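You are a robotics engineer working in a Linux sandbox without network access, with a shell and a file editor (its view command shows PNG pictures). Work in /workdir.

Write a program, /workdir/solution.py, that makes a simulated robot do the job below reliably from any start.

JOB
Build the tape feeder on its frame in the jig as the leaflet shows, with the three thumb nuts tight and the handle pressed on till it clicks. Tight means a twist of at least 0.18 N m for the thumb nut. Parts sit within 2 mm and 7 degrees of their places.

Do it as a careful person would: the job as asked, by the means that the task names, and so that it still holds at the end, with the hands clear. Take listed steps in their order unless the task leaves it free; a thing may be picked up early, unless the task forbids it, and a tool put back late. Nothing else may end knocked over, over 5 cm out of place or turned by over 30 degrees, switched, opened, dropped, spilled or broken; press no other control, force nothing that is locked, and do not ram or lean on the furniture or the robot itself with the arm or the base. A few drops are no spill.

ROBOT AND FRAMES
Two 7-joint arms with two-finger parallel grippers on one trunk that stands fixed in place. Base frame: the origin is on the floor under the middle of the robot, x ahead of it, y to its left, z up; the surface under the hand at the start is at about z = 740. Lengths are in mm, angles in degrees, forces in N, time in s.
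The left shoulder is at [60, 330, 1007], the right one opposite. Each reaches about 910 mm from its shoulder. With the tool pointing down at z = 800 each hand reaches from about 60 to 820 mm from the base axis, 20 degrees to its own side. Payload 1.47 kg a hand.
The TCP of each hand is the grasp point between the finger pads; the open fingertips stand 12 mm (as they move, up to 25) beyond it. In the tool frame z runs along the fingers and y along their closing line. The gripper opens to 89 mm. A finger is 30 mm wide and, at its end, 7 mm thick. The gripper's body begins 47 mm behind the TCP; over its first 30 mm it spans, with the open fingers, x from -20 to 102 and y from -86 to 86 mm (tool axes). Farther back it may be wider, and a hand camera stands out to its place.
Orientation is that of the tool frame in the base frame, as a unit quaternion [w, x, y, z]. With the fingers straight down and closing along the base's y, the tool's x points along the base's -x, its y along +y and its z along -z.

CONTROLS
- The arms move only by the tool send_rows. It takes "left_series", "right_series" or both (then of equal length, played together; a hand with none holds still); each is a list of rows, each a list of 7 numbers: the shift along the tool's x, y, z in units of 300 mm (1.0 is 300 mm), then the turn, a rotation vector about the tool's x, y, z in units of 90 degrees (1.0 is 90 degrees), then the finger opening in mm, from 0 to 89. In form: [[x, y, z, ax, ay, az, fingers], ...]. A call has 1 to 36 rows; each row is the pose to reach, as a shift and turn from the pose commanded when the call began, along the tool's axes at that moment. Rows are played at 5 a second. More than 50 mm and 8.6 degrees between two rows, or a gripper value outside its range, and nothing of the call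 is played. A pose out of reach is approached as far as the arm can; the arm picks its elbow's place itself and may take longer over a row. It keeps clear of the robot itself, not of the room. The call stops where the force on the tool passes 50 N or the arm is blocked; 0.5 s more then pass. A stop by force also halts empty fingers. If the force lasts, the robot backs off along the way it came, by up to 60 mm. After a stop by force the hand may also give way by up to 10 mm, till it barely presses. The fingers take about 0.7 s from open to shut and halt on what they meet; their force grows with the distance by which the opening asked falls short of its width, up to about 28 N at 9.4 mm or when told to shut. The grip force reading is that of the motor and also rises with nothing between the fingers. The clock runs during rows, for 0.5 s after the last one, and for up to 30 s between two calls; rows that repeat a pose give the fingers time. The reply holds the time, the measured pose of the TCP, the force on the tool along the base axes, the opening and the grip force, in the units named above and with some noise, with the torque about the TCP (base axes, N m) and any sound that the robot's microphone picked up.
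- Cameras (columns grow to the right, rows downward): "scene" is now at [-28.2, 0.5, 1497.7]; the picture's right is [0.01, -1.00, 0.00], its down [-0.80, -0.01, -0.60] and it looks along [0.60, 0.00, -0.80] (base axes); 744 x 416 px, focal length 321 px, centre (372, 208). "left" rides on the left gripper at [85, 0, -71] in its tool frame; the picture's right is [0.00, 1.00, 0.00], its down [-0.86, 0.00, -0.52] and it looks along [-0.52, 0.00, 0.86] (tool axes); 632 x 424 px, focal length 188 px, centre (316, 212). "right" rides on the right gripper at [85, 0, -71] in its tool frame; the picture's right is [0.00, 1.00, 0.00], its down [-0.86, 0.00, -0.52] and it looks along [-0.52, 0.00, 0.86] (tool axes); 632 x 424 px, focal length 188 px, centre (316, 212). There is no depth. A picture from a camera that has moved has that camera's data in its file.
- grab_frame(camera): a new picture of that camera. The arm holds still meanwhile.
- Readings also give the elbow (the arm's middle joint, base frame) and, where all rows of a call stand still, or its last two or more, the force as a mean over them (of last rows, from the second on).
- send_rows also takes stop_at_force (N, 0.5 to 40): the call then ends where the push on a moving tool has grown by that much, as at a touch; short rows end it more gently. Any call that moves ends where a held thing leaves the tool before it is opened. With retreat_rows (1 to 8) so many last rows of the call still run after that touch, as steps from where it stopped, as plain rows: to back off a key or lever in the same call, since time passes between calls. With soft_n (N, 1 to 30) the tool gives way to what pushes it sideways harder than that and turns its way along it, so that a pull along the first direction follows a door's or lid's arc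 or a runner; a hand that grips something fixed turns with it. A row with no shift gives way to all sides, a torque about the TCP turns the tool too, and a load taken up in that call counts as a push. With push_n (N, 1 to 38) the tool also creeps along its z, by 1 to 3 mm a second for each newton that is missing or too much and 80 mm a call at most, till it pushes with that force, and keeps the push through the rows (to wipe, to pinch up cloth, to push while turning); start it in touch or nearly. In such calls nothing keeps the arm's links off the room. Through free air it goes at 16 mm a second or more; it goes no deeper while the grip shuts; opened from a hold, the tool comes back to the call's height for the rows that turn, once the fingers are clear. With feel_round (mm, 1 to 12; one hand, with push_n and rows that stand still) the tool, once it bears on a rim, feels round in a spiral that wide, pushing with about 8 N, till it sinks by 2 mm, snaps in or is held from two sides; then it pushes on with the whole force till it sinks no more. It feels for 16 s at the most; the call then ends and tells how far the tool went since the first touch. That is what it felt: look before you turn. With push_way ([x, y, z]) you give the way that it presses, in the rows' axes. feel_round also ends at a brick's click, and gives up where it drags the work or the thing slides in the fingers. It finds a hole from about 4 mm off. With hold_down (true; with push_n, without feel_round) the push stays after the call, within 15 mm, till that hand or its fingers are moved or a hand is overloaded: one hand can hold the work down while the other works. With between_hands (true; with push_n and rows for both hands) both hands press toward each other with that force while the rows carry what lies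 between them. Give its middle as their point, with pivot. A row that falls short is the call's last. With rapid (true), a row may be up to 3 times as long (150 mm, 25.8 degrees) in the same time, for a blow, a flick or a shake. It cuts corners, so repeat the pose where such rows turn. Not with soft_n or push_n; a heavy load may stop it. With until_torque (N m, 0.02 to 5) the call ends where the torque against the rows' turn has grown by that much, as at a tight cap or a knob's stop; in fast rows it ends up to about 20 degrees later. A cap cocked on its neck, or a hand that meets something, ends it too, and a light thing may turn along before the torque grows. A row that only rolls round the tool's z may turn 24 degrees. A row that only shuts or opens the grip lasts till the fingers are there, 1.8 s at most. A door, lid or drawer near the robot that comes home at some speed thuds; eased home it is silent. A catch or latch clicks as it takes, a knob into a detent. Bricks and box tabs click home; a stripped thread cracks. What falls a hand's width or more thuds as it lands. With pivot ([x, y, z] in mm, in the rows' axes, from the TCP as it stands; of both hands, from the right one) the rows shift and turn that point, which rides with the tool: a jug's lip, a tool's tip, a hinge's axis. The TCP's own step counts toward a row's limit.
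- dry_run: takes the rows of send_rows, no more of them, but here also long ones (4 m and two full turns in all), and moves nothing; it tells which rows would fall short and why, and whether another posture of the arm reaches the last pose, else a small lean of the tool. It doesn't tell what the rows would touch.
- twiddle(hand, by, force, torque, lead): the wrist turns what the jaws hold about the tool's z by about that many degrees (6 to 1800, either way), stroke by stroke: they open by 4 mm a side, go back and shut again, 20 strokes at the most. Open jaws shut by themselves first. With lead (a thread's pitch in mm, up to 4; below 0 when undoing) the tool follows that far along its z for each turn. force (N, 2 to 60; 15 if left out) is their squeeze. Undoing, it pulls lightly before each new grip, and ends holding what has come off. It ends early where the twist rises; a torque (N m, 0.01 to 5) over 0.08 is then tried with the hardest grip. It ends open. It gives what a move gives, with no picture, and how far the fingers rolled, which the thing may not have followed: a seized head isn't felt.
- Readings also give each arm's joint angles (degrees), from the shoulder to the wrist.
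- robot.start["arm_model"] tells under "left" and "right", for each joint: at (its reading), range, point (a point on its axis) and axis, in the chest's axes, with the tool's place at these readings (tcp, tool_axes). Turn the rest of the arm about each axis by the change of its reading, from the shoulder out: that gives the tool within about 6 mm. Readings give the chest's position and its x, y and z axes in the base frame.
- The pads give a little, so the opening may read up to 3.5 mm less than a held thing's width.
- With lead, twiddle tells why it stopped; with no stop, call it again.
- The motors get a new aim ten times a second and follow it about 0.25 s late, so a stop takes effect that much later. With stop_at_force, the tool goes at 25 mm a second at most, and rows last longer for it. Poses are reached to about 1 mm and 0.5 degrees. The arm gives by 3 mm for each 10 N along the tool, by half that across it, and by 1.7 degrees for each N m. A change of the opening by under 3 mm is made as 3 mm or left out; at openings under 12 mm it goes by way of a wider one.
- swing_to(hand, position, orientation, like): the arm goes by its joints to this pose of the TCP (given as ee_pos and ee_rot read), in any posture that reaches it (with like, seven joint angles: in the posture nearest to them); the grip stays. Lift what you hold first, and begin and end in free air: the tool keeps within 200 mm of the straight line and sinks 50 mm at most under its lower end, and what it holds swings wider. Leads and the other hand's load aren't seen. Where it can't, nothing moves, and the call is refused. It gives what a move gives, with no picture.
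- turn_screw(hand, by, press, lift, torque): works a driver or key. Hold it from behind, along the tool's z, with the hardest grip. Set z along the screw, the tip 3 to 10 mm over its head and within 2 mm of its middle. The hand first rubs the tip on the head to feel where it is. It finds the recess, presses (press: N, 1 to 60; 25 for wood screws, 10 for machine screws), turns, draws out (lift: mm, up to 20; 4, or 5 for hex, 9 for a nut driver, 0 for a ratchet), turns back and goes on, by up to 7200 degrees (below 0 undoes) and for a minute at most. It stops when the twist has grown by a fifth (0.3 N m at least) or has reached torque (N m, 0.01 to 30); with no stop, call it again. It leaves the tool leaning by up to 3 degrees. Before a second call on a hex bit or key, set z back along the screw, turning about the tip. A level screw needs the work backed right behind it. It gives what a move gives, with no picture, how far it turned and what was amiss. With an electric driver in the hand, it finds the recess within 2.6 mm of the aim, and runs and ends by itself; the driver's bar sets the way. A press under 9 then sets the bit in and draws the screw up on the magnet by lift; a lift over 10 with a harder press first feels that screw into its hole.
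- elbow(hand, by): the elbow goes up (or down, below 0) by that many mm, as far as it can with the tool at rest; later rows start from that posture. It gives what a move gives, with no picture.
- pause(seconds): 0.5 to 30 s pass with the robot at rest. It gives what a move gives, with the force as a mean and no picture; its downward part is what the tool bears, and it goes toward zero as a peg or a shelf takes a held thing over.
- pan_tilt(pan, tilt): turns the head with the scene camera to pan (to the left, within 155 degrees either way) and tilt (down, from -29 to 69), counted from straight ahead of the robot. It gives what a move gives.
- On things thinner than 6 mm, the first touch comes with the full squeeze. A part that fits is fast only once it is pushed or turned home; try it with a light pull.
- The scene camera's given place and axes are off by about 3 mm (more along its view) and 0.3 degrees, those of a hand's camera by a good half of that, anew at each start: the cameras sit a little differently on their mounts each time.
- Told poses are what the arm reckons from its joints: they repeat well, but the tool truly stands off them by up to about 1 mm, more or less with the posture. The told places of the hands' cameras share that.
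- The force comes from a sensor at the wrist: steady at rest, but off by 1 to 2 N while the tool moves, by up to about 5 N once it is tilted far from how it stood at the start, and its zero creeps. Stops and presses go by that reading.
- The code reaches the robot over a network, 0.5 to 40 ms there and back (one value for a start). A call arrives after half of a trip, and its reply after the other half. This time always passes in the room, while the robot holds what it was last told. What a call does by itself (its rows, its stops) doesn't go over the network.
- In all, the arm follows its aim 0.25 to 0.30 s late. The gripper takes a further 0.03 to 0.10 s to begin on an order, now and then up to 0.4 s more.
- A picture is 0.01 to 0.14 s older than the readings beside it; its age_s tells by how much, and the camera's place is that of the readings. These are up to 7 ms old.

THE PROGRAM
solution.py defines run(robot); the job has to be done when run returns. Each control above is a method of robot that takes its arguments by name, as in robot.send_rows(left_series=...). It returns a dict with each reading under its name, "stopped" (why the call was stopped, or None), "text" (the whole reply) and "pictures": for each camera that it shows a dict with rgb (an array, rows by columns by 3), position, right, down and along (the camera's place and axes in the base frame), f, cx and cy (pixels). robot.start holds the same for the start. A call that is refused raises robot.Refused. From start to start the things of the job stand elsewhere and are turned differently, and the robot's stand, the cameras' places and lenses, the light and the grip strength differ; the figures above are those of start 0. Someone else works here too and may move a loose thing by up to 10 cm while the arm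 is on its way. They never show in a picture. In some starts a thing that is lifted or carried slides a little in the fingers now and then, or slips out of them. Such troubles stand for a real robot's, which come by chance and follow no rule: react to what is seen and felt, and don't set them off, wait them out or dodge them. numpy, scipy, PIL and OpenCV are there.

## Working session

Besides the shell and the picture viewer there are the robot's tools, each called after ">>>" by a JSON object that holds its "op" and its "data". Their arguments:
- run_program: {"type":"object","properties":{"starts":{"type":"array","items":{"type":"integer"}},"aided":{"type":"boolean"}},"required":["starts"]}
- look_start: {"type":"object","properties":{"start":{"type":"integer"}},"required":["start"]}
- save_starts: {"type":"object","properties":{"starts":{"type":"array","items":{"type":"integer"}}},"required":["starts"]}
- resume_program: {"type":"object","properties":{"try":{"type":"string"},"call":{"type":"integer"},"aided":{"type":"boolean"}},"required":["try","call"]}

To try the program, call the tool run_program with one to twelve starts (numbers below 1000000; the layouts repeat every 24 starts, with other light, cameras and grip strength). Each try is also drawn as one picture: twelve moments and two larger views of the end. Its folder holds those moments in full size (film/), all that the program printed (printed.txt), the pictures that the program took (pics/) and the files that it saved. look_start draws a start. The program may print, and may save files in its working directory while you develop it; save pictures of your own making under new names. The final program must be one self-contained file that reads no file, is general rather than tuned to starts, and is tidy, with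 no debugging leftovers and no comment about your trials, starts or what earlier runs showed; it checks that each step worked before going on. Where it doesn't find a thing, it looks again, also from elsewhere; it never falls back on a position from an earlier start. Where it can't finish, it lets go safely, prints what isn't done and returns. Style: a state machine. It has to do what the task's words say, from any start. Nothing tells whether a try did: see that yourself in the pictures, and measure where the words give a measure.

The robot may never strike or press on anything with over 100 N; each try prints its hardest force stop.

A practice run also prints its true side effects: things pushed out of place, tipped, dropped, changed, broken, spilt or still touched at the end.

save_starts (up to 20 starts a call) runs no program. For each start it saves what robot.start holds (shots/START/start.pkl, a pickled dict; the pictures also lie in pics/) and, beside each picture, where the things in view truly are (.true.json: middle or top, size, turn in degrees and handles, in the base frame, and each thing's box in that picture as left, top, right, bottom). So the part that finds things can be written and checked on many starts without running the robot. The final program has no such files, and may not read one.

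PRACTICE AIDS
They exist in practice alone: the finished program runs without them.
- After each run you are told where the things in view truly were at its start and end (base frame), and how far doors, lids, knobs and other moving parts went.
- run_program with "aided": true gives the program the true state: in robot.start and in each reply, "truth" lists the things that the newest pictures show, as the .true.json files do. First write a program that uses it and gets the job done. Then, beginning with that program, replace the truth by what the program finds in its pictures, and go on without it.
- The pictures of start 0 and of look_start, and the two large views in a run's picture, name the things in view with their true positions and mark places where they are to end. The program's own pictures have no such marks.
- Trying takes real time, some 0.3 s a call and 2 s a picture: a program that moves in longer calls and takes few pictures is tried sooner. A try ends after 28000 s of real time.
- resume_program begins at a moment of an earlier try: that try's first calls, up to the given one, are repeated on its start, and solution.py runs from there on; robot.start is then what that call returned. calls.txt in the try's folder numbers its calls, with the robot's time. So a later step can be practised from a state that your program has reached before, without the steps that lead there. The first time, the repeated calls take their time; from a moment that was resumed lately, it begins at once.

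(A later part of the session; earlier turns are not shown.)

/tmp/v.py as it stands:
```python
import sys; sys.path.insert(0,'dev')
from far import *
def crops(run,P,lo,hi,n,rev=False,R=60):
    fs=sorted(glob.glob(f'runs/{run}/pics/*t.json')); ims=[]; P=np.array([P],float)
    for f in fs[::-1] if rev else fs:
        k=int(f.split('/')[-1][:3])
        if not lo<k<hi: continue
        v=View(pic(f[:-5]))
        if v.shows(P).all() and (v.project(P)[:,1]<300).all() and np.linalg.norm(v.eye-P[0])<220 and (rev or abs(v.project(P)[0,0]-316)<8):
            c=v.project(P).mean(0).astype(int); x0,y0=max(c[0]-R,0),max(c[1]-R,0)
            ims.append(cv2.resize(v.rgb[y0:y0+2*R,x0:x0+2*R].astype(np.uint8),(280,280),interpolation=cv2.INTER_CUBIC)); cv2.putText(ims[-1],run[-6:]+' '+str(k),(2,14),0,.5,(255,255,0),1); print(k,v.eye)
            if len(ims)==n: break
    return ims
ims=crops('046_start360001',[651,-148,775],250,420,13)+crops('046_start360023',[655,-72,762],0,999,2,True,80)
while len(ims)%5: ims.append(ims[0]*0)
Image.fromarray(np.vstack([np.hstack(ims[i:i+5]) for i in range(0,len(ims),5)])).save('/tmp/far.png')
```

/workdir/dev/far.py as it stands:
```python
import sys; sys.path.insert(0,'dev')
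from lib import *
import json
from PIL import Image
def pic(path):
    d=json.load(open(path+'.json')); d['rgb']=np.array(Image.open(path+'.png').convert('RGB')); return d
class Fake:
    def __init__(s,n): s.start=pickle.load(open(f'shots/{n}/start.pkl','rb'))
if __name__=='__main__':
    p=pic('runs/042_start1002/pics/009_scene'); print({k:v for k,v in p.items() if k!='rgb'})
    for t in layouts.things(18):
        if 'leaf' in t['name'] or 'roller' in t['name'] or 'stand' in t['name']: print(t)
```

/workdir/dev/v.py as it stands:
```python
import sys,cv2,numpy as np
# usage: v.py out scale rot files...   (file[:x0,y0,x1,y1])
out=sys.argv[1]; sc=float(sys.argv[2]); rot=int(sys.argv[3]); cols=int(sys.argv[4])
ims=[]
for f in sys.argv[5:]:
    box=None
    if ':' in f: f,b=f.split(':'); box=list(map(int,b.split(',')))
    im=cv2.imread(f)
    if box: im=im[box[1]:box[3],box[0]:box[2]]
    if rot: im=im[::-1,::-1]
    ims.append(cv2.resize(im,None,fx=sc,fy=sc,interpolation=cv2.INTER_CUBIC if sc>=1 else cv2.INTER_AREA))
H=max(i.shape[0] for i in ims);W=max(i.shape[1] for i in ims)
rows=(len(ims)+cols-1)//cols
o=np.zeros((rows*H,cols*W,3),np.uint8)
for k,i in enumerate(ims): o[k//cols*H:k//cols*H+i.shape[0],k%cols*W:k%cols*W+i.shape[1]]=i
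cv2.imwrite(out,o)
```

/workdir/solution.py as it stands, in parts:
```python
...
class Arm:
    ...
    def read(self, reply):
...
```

View /tmp/far.png

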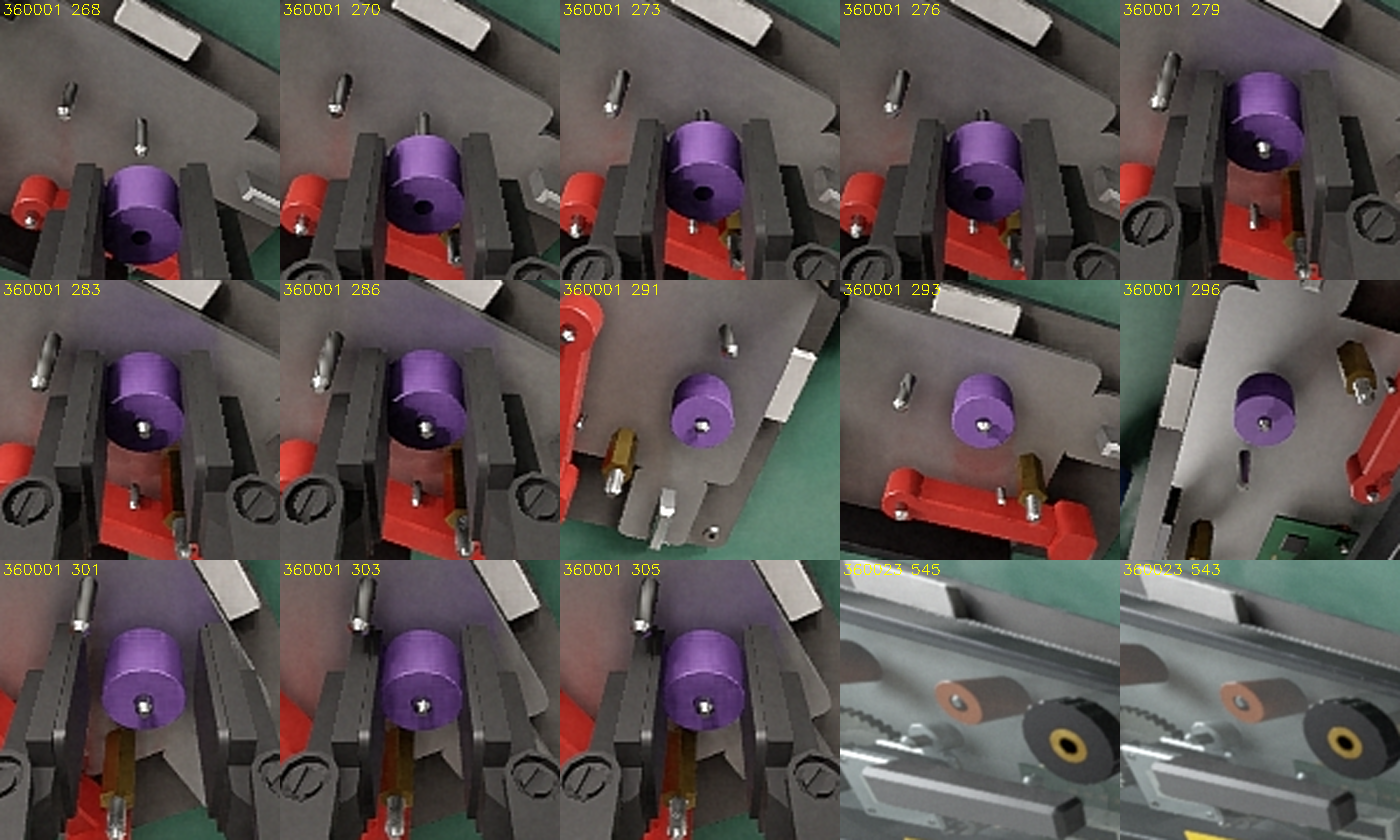

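>>> {"op": "run_program", "data": {"starts": [480015,480016,480017,480020,480021,480009]}}

```text
start 480015: the program ran to its end; ended at 1229 s after 692 calls; force stops 0; side effects: none; picture: runs/047_start480015/film.png
truly, at the start (base frame, mm): white gear middle [644.0, 308.0, 751.0], turned -7.0 degrees; yellow gear middle [738.0, 388.0, 747.0], turned -166.0 degrees; sprocket wheel middle [493.0, 228.0, 745.0], turned 83.0 degrees; stepper drive middle [776.0, 220.0, 751.0], turned 18.0 degrees; feeder control card middle [881.0, 245.0, 746.0], turned 27.0 degrees; guide roller middle [641.0, 153.0, 750.0], turned -46.0 degrees; guide roller middle [503.0, 343.0, 750.0], turned -142.0 degrees; peel wheel middle [555.0, -397.0, 749.0], turned -81.0 degrees; pinch wheel middle [774.0, -316.0, 749.0], turned 169.0 degrees; latch lever middle [674.0, -324.0, 749.0], turned 4.0 degrees; feeder side cover middle [763.0, -80.0, 748.0], turned -83.0 degrees; thumb nut middle [818.0, -444.0, 747.0], turned -6.0 degrees; thumb nut middle [516.0, -198.0, 747.0], turned 48.0 degrees; thumb nut middle [657.0, -424.0, 747.0], turned 6.0 degrees; feeder handle middle [632.0, -501.0, 753.0], turned -67.0 degrees; feeder frame middle [626.0, -52.0, 766.0], turned -90.0 degrees
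truly, at the end (base frame, mm): white gear middle [612.0, 42.0, 762.0], turned -14.0 degrees; yellow gear middle [617.0, 72.0, 764.0], turned 161.0 degrees; sprocket wheel middle [641.0, 92.0, 768.0], turned 83.0 degrees; stepper drive middle [612.0, 15.0, 763.0], turned -90.0 degrees; feeder control card middle [609.0, -58.0, 763.0], turned -90.0 degrees; guide roller middle [655.0, -22.0, 762.0], turned 42.0 degrees; guide roller middle [653.0, 30.0, 762.0], turned -146.0 degrees; peel wheel middle [651.0, -118.0, 761.0], turned -35.0 degrees; pinch wheel middle [651.0, -148.0, 761.0], turned 176.0 degrees; latch lever middle [601.0, -165.0, 761.0], turned -90.0 degrees; feeder side cover middle [626.0, -31.0, 782.0], turned -90.0 degrees; thumb nut middle [627.0, -174.0, 784.0], turned -104.0 degrees; thumb nut middle [594.0, 110.0, 784.0], turned 27.0 degrees; thumb nut middle [658.0, -70.0, 784.0], turned -19.0 degrees; feeder handle middle [651.0, -207.0, 765.0], turned 90.0 degrees
white gear fitted
yellow gear fitted
sprocket wheel fitted
CARRY: the left arm did not get through: stopped in row 18 (left hand): the held thing left the tool; the commanded pose is now the measured one
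stepper drive fitted
control card fitted
guide roller fitted
guide roller fitted
INSERT: the latch lever has slipped out
latch lever fitted
pinch wheel fitted
peel wheel fitted
side cover fitted
thumb nut fitted
thumb nut fitted
CARRY: the right arm did not get through: stopped in row 11 (right hand): the held thing left the tool; the commanded pose is now the measured one
thumb nut fitted
handle fitted
done

start 480016: the program ran to its end; ended at 1078 s after 630 calls; force stops 0; side effects: none; picture: runs/047_start480016/film.png
truly, at the start (base frame, mm): white gear middle [460.0, 174.0, 751.0], turned 87.0 degrees; yellow gear middle [542.0, 440.0, 747.0], turned -152.0 degrees; sprocket wheel middle [534.0, 277.0, 745.0], turned 95.0 degrees; stepper drive middle [376.0, 274.0, 751.0], turned 172.0 degrees; feeder control card middle [748.0, 299.0, 746.0], turned 65.0 degrees; guide roller middle [542.0, 362.0, 750.0], turned -7.0 degrees; guide roller middle [886.0, 392.0, 750.0], turned 116.0 degrees; peel wheel middle [436.0, -365.0, 749.0], turned 109.0 degrees; pinch wheel middle [594.0, -289.0, 749.0], turned 170.0 degrees; latch lever middle [762.0, -388.0, 749.0], turned 141.0 degrees; feeder side cover middle [708.0, -42.0, 748.0], turned 91.0 degrees; thumb nut middle [589.0, -351.0, 747.0], turned 124.0 degrees; thumb nut middle [495.0, -63.0, 747.0], turned -16.0 degrees; thumb nut middle [463.0, -140.0, 747.0], turned 146.0 degrees; feeder handle middle [844.0, -287.0, 753.0], turned 72.0 degrees; feeder frame middle [576.0, -2.0, 766.0], turned -90.0 degrees
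truly, at the end (base frame, mm): white gear middle [561.0, 92.0, 762.0], turned 83.0 degrees; yellow gear middle [566.0, 121.0, 764.0], turned 157.0 degrees; sprocket wheel middle [591.0, 142.0, 768.0], turned 95.0 degrees; stepper drive middle [561.0, 64.0, 763.0], turned -90.0 degrees; feeder control card middle [559.0, -8.0, 763.0], turned -90.0 degrees; guide roller middle [603.0, 80.0, 762.0], turned -3.0 degrees; peel wheel middle [601.0, -68.0, 761.0], turned 156.0 degrees; latch lever middle [551.0, -115.0, 761.0], turned -90.0 degrees; feeder side cover middle [577.0, 18.0, 782.0], turned -90.0 degrees; thumb nut middle [608.0, -20.0, 784.0], turned 101.0 degrees; thumb nut middle [577.0, -124.0, 784.0], turned -81.0 degrees; thumb nut middle [544.0, 160.0, 784.0], turned 112.0 degrees; feeder handle middle [601.0, -157.0, 765.0], turned 90.0 degrees
white gear fitted
yellow gear fitted
sprocket wheel fitted
stepper drive fitted
control card fitted
guide roller fitted
guide roller fitted
latch lever fitted
pinch wheel fitted
peel wheel fitted
side cover fitted
thumb nut fitted
thumb nut fitted
thumb nut fitted
handle fitted
done

start 480017: the program ran to its end; ended at 1085 s after 618 calls; force stops 0; side effects: none; picture: runs/047_start480017/film.png
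truly, at the start (base frame, mm): white gear middle [473.0, 447.0, 751.0], turned -26.0 degrees; yellow gear middle [709.0, 471.0, 747.0], turned -23.0 degrees; sprocket wheel middle [660.0, 401.0, 745.0], turned -93.0 degrees; stepper drive middle [733.0, 251.0, 751.0], turned -135.0 degrees; feeder control card middle [369.0, 173.0, 746.0], turned 157.0 degrees; guide roller middle [584.0, 275.0, 750.0], turned -8.0 degrees; guide roller middle [742.0, 328.0, 750.0], turned 174.0 degrees; peel wheel middle [396.0, -188.0, 749.0], turned 130.0 degrees; pinch wheel middle [436.0, -93.0, 749.0], turned -117.0 degrees; latch lever middle [624.0, -356.0, 749.0], turned 11.0 degrees; feeder side cover middle [747.0, 46.0, 748.0], turned 87.0 degrees; thumb nut middle [720.0, -264.0, 747.0], turned -46.0 degrees; thumb nut middle [770.0, -334.0, 747.0], turned 53.0 degrees; thumb nut middle [780.0, -272.0, 747.0], turned -133.0 degrees; feeder handle middle [522.0, -288.0, 753.0], turned 50.0 degrees; feeder frame middle [576.0, -2.0, 766.0], turned -90.0 degrees
truly, at the end (base frame, mm): white gear middle [562.0, 92.0, 762.0], turned -35.0 degrees; yellow gear middle [567.0, 121.0, 764.0], turned -68.0 degrees; sprocket wheel middle [591.0, 142.0, 768.0], turned -93.0 degrees; stepper drive middle [562.0, 65.0, 763.0], turned -90.0 degrees; feeder control card middle [559.0, -8.0, 763.0], turned -90.0 degrees; guide roller middle [606.0, 28.0, 762.0], turned -9.0 degrees; guide roller middle [603.0, 80.0, 762.0], turned 172.0 degrees; peel wheel middle [601.0, -68.0, 761.0], turned 135.0 degrees; pinch wheel middle [601.0, -98.0, 761.0], turned -98.0 degrees; latch lever middle [551.0, -115.0, 761.0], turned -90.0 degrees; feeder side cover middle [576.0, 19.0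, 782.0], turned -90.0 degrees; thumb nut middle [544.0, 160.0, 784.0], turned -89.0 degrees; thumb nut middle [608.0, -20.0, 784.0], turned 21.0 degrees; thumb nut middle [577.0, -124.0, 784.0], turned 142.0 degrees; feeder handle middle [601.0, -157.0, 765.0], turned 90.0 degrees
white gear fitted
yellow gear fitted
sprocket wheel fitted
stepper drive fitted
control card fitted
guide roller fitted
guide roller fitted
latch lever fitted
pinch wheel fitted
peel wheel fitted
side cover fitted
thumb nut fitted
thumb nut fitted
thumb nut fitted
handle fitted
done

start 480020: the program ran to its end; ended at 973 s after 584 calls; force stops 0; side effects: none; picture: runs/047_start480020/film.png
truly, at the start (base frame, mm): white gear middle [728.0, 373.0, 751.0], turned -171.0 degrees; yellow gear middle [425.0, 111.0, 747.0], turned 3.0 degrees; sprocket wheel middle [623.0, 482.0, 745.0], turned -53.0 degrees; stepper drive middle [635.0, 286.0, 751.0], turned -64.0 degrees; feeder control card middle [735.0, 236.0, 746.0], turned -121.0 degrees; guide roller middle [514.0, 271.0, 750.0], turned 97.0 degrees; guide roller middle [462.0, 303.0, 750.0], turned 97.0 degrees; peel wheel middle [392.0, -128.0, 749.0], turned -100.0 degrees; pinch wheel middle [840.0, -264.0, 749.0], turned -112.0 degrees; latch lever middle [490.0, -290.0, 749.0], turned 118.0 degrees; feeder side cover middle [720.0, -12.0, 748.0], turned -87.0 degrees; thumb nut middle [763.0, -452.0, 747.0], turned -85.0 degrees; thumb nut middle [713.0, -203.0, 747.0], turned 4.0 degrees; thumb nut middle [641.0, -318.0, 747.0], turned 23.0 degrees; feeder handle middle [576.0, -309.0, 753.0], turned -20.0 degrees; feeder frame middle [576.0, -2.0, 766.0], turned -90.0 degrees
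truly, at the end (base frame, mm): white gear middle [562.0, 92.0, 762.0], turned -166.0 degrees; yellow gear middle [567.0, 121.0, 764.0], turned -7.0 degrees; sprocket wheel middle [591.0, 142.0, 768.0], turned -53.0 degrees; stepper drive middle [562.0, 64.0, 763.0], turned -90.0 degrees; feeder control card middle [559.0, -8.0, 763.0], turned -90.0 degrees; guide roller middle [605.0, 28.0, 762.0], turned 100.0 degrees; guide roller middle [603.0, 80.0, 762.0], turned 95.0 degrees; peel wheel middle [601.0, -68.0, 761.0], turned -100.0 degrees; pinch wheel middle [602.0, -97.0, 761.0], turned -27.0 degrees; latch lever middle [551.0, -115.0, 761.0], turned -90.0 degrees; feeder side cover middle [577.0, 19.0, 782.0], turned -90.0 degrees; thumb nut middle [577.0, -124.0, 784.0], turned -112.0 degrees; thumb nut middle [608.0, -20.0, 784.0], turned -31.0 degrees; thumb nut middle [544.0, 160.0, 784.0], turned -13.0 degrees; feeder handle middle [601.0, -157.0, 765.0], turned 90.0 degrees
white gear fitted
yellow gear fitted
sprocket wheel fitted
stepper drive fitted
control card fitted
guide roller fitted
guide roller fitted
latch lever fitted
pinch wheel fitted
peel wheel fitted
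side cover fitted
thumb nut fitted
thumb nut fitted
thumb nut fitted
handle fitted
done

start 480021: the program ran to its end; ended at 980 s after 584 calls; force stops 0; side effects: none; picture: runs/047_start480021/film.png
truly, at the start (base frame, mm): white gear middle [518.0, 157.0, 751.0], turned 79.0 degrees; yellow gear middle [832.0, 247.0, 747.0], turned -6.0 degrees; sprocket wheel middle [688.0, 227.0, 745.0], turned -16.0 degrees; stepper drive middle [602.0, 343.0, 751.0], turned -90.0 degrees; feeder control card middle [760.0, 121.0, 746.0], turned -90.0 degrees; guide roller middle [333.0, 176.0, 750.0], turned 28.0 degrees; guide roller middle [708.0, 283.0, 750.0], turned 56.0 degrees; peel wheel middle [362.0, -441.0, 749.0], turned -136.0 degrees; pinch wheel middle [344.0, -134.0, 749.0], turned -41.0 degrees; latch lever middle [842.0, -519.0, 749.0], turned 155.0 degrees; feeder side cover middle [718.0, -92.0, 748.0], turned -96.0 degrees; thumb nut middle [519.0, -391.0, 747.0], turned -132.0 degrees; thumb nut middle [653.0, -355.0, 747.0], turned -83.0 degrees; thumb nut middle [716.0, -287.0, 747.0], turned -117.0 degrees; feeder handle middle [713.0, -462.0, 753.0], turned 14.0 degrees; feeder frame middle [576.0, -102.0, 766.0], turned -90.0 degrees
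truly, at the end (base frame, mm): white gear middle [561.0, -9.0, 762.0], turned 79.0 degrees; yellow gear middle [567.0, 21.0, 764.0], turned -14.0 degrees; sprocket wheel middle [591.0, 41.0, 768.0], turned -15.0 degrees; stepper drive middle [562.0, -36.0, 763.0], turned -90.0 degrees; feeder control card middle [559.0, -109.0, 763.0], turned -90.0 degrees; guide roller middle [605.0, -73.0, 762.0], turned 26.0 degrees; guide roller middle [603.0, -21.0, 762.0], turned 52.0 degrees; peel wheel middle [601.0, -169.0, 761.0], turned -81.0 degrees; pinch wheel middle [602.0, -198.0, 761.0], turned -57.0 degrees; latch lever middle [551.0, -216.0, 761.0], turned -91.0 degrees; feeder side cover middle [576.0, -82.0, 782.0], turned -90.0 degrees; thumb nut middle [544.0, 60.0, 784.0], turned -164.0 degrees; thumb nut middle [608.0, -120.0, 784.0], turned -116.0 degrees; thumb nut middle [577.0, -224.0, 784.0], turned -145.0 degrees; feeder handle middle [601.0, -257.0, 765.0], turned 90.0 degrees
white gear fitted
yellow gear fitted
sprocket wheel fitted
stepper drive fitted
control card fitted
guide roller fitted
guide roller fitted
latch lever fitted
pinch wheel fitted
peel wheel fitted
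side cover fitted
thumb nut fitted
thumb nut fitted
thumb nut fitted
handle fitted
done

start 480009: the program ran to its end; ended at 973 s after 584 calls; force stops 0; side effects: none; picture: runs/047_start480009/film.png
truly, at the start (base frame, mm): white gear middle [695.0, 264.0, 751.0], turned -16.0 degrees; yellow gear middle [438.0, 130.0, 747.0], turned -151.0 degrees; sprocket wheel middle [604.0, 306.0, 745.0], turned 12.0 degrees; stepper drive middle [445.0, 265.0, 751.0], turned 171.0 degrees; feeder control card middle [753.0, 380.0, 746.0], turned -19.0 degrees; guide roller middle [890.0, 413.0, 750.0], turned -174.0 degrees; guide roller middle [445.0, 458.0, 750.0], turned 49.0 degrees; peel wheel middle [560.0, -180.0, 749.0], turned 105.0 degrees; pinch wheel middle [623.0, -170.0, 749.0], turned -121.0 degrees; latch lever middle [439.0, -312.0, 749.0], turned -178.0 degrees; feeder side cover middle [722.0, 26.0, 748.0], turned 85.0 degrees; thumb nut middle [461.0, -199.0, 747.0], turned 26.0 degrees; thumb nut middle [598.0, -310.0, 747.0], turned -141.0 degrees; thumb nut middle [680.0, -177.0, 747.0], turned 52.0 degrees; feeder handle middle [673.0, -271.0, 753.0], turned 88.0 degrees; feeder frame middle [576.0, 48.0, 766.0], turned -90.0 degrees
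truly, at the end (base frame, mm): white gear middle [562.0, 142.0, 762.0], turned -14.0 degrees; yellow gear middle [567.0, 172.0, 764.0], turned -158.0 degrees; sprocket wheel middle [591.0, 192.0, 768.0], turned 11.0 degrees; stepper drive middle [562.0, 115.0, 763.0], turned -90.0 degrees; feeder control card middle [559.0, 42.0, 763.0], turned -90.0 degrees; guide roller middle [605.0, 78.0, 762.0], turned -174.0 degrees; guide roller middle [603.0, 130.0, 762.0], turned 54.0 degrees; peel wheel middle [601.0, -18.0, 761.0], turned 121.0 degrees; pinch wheel middle [601.0, -47.0, 761.0], turned -97.0 degrees; latch lever middle [551.0, -65.0, 761.0], turned -90.0 degrees; feeder side cover middle [577.0, 69.0, 782.0], turned -90.0 degrees; thumb nut middle [544.0, 210.0, 784.0], turned 6.0 degrees; thumb nut middle [608.0, 30.0, 784.0], turned -167.0 degrees; thumb nut middle [577.0, -74.0, 784.0], turned 24.0 degrees; feeder handle middle [601.0, -107.0, 765.0], turned 90.0 degrees
white gear fitted
yellow gear fitted
sprocket wheel fitted
stepper drive fitted
control card fitted
guide roller fitted
guide roller fitted
latch lever fitted
pinch wheel fitted
peel wheel fitted
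side cover fitted
thumb nut fitted
thumb nut fitted
thumb nut fitted
handle fitted
done
```

```bash
cd /workdir && sed -i "s/^ims=crops.*/ims=crops('047_start480016',[605,28,762],0,999,1,True,80)+crops('047_start480016',[601,-98,762],0,999,1,True,80)+crops('047_start480015',[601,-150,775],265,345,13,True,90)[::-1]/; s/; print(k,v.eye)//" /tmp/v.py && python /tmp/v.py; cmp solution.py runs/047_start480015/solution.py && echo same; grep -nE "open\(|pickle|truth|TODO|debug|imwrite|start[0-9]" solution.py; grep -c "" solution.py; grep -n "print(" solution.py; python - <<'EOF'
import ast,re
s=open('/workdir/solution.py').read(); t=ast.parse(s)
names={n.name for n in ast.walk(t) if isinstance(n,(ast.FunctionDef,ast.ClassDef))}|{x.id for n in t.body if isinstance(n,ast.Assign) for g in n.targets for x in ast.walk(g) if isinstance(x,ast.Name)}
print([n for n in names if len(re.findall(r'\b'+n+r'\b',s,re.I))<2])
EOF
```

```text
same
1861
1337:                print(f"{state.name}: {trouble}")
1339:        print("not done: " + ", ".join(step.kind.name for step in self.todo) if self.todo else "done")
1616:                print(f"the {kind.name} has been moved")
1814:        print(f"{self.step.kind.name} fitted")
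[]
```

View /tmp/far.png

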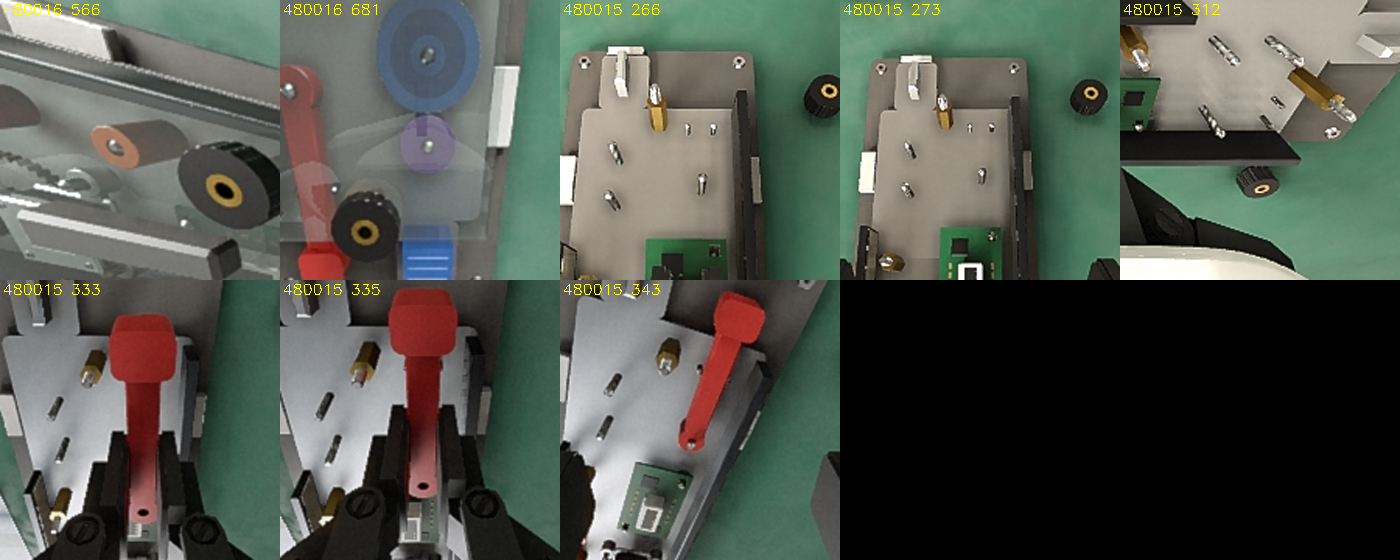

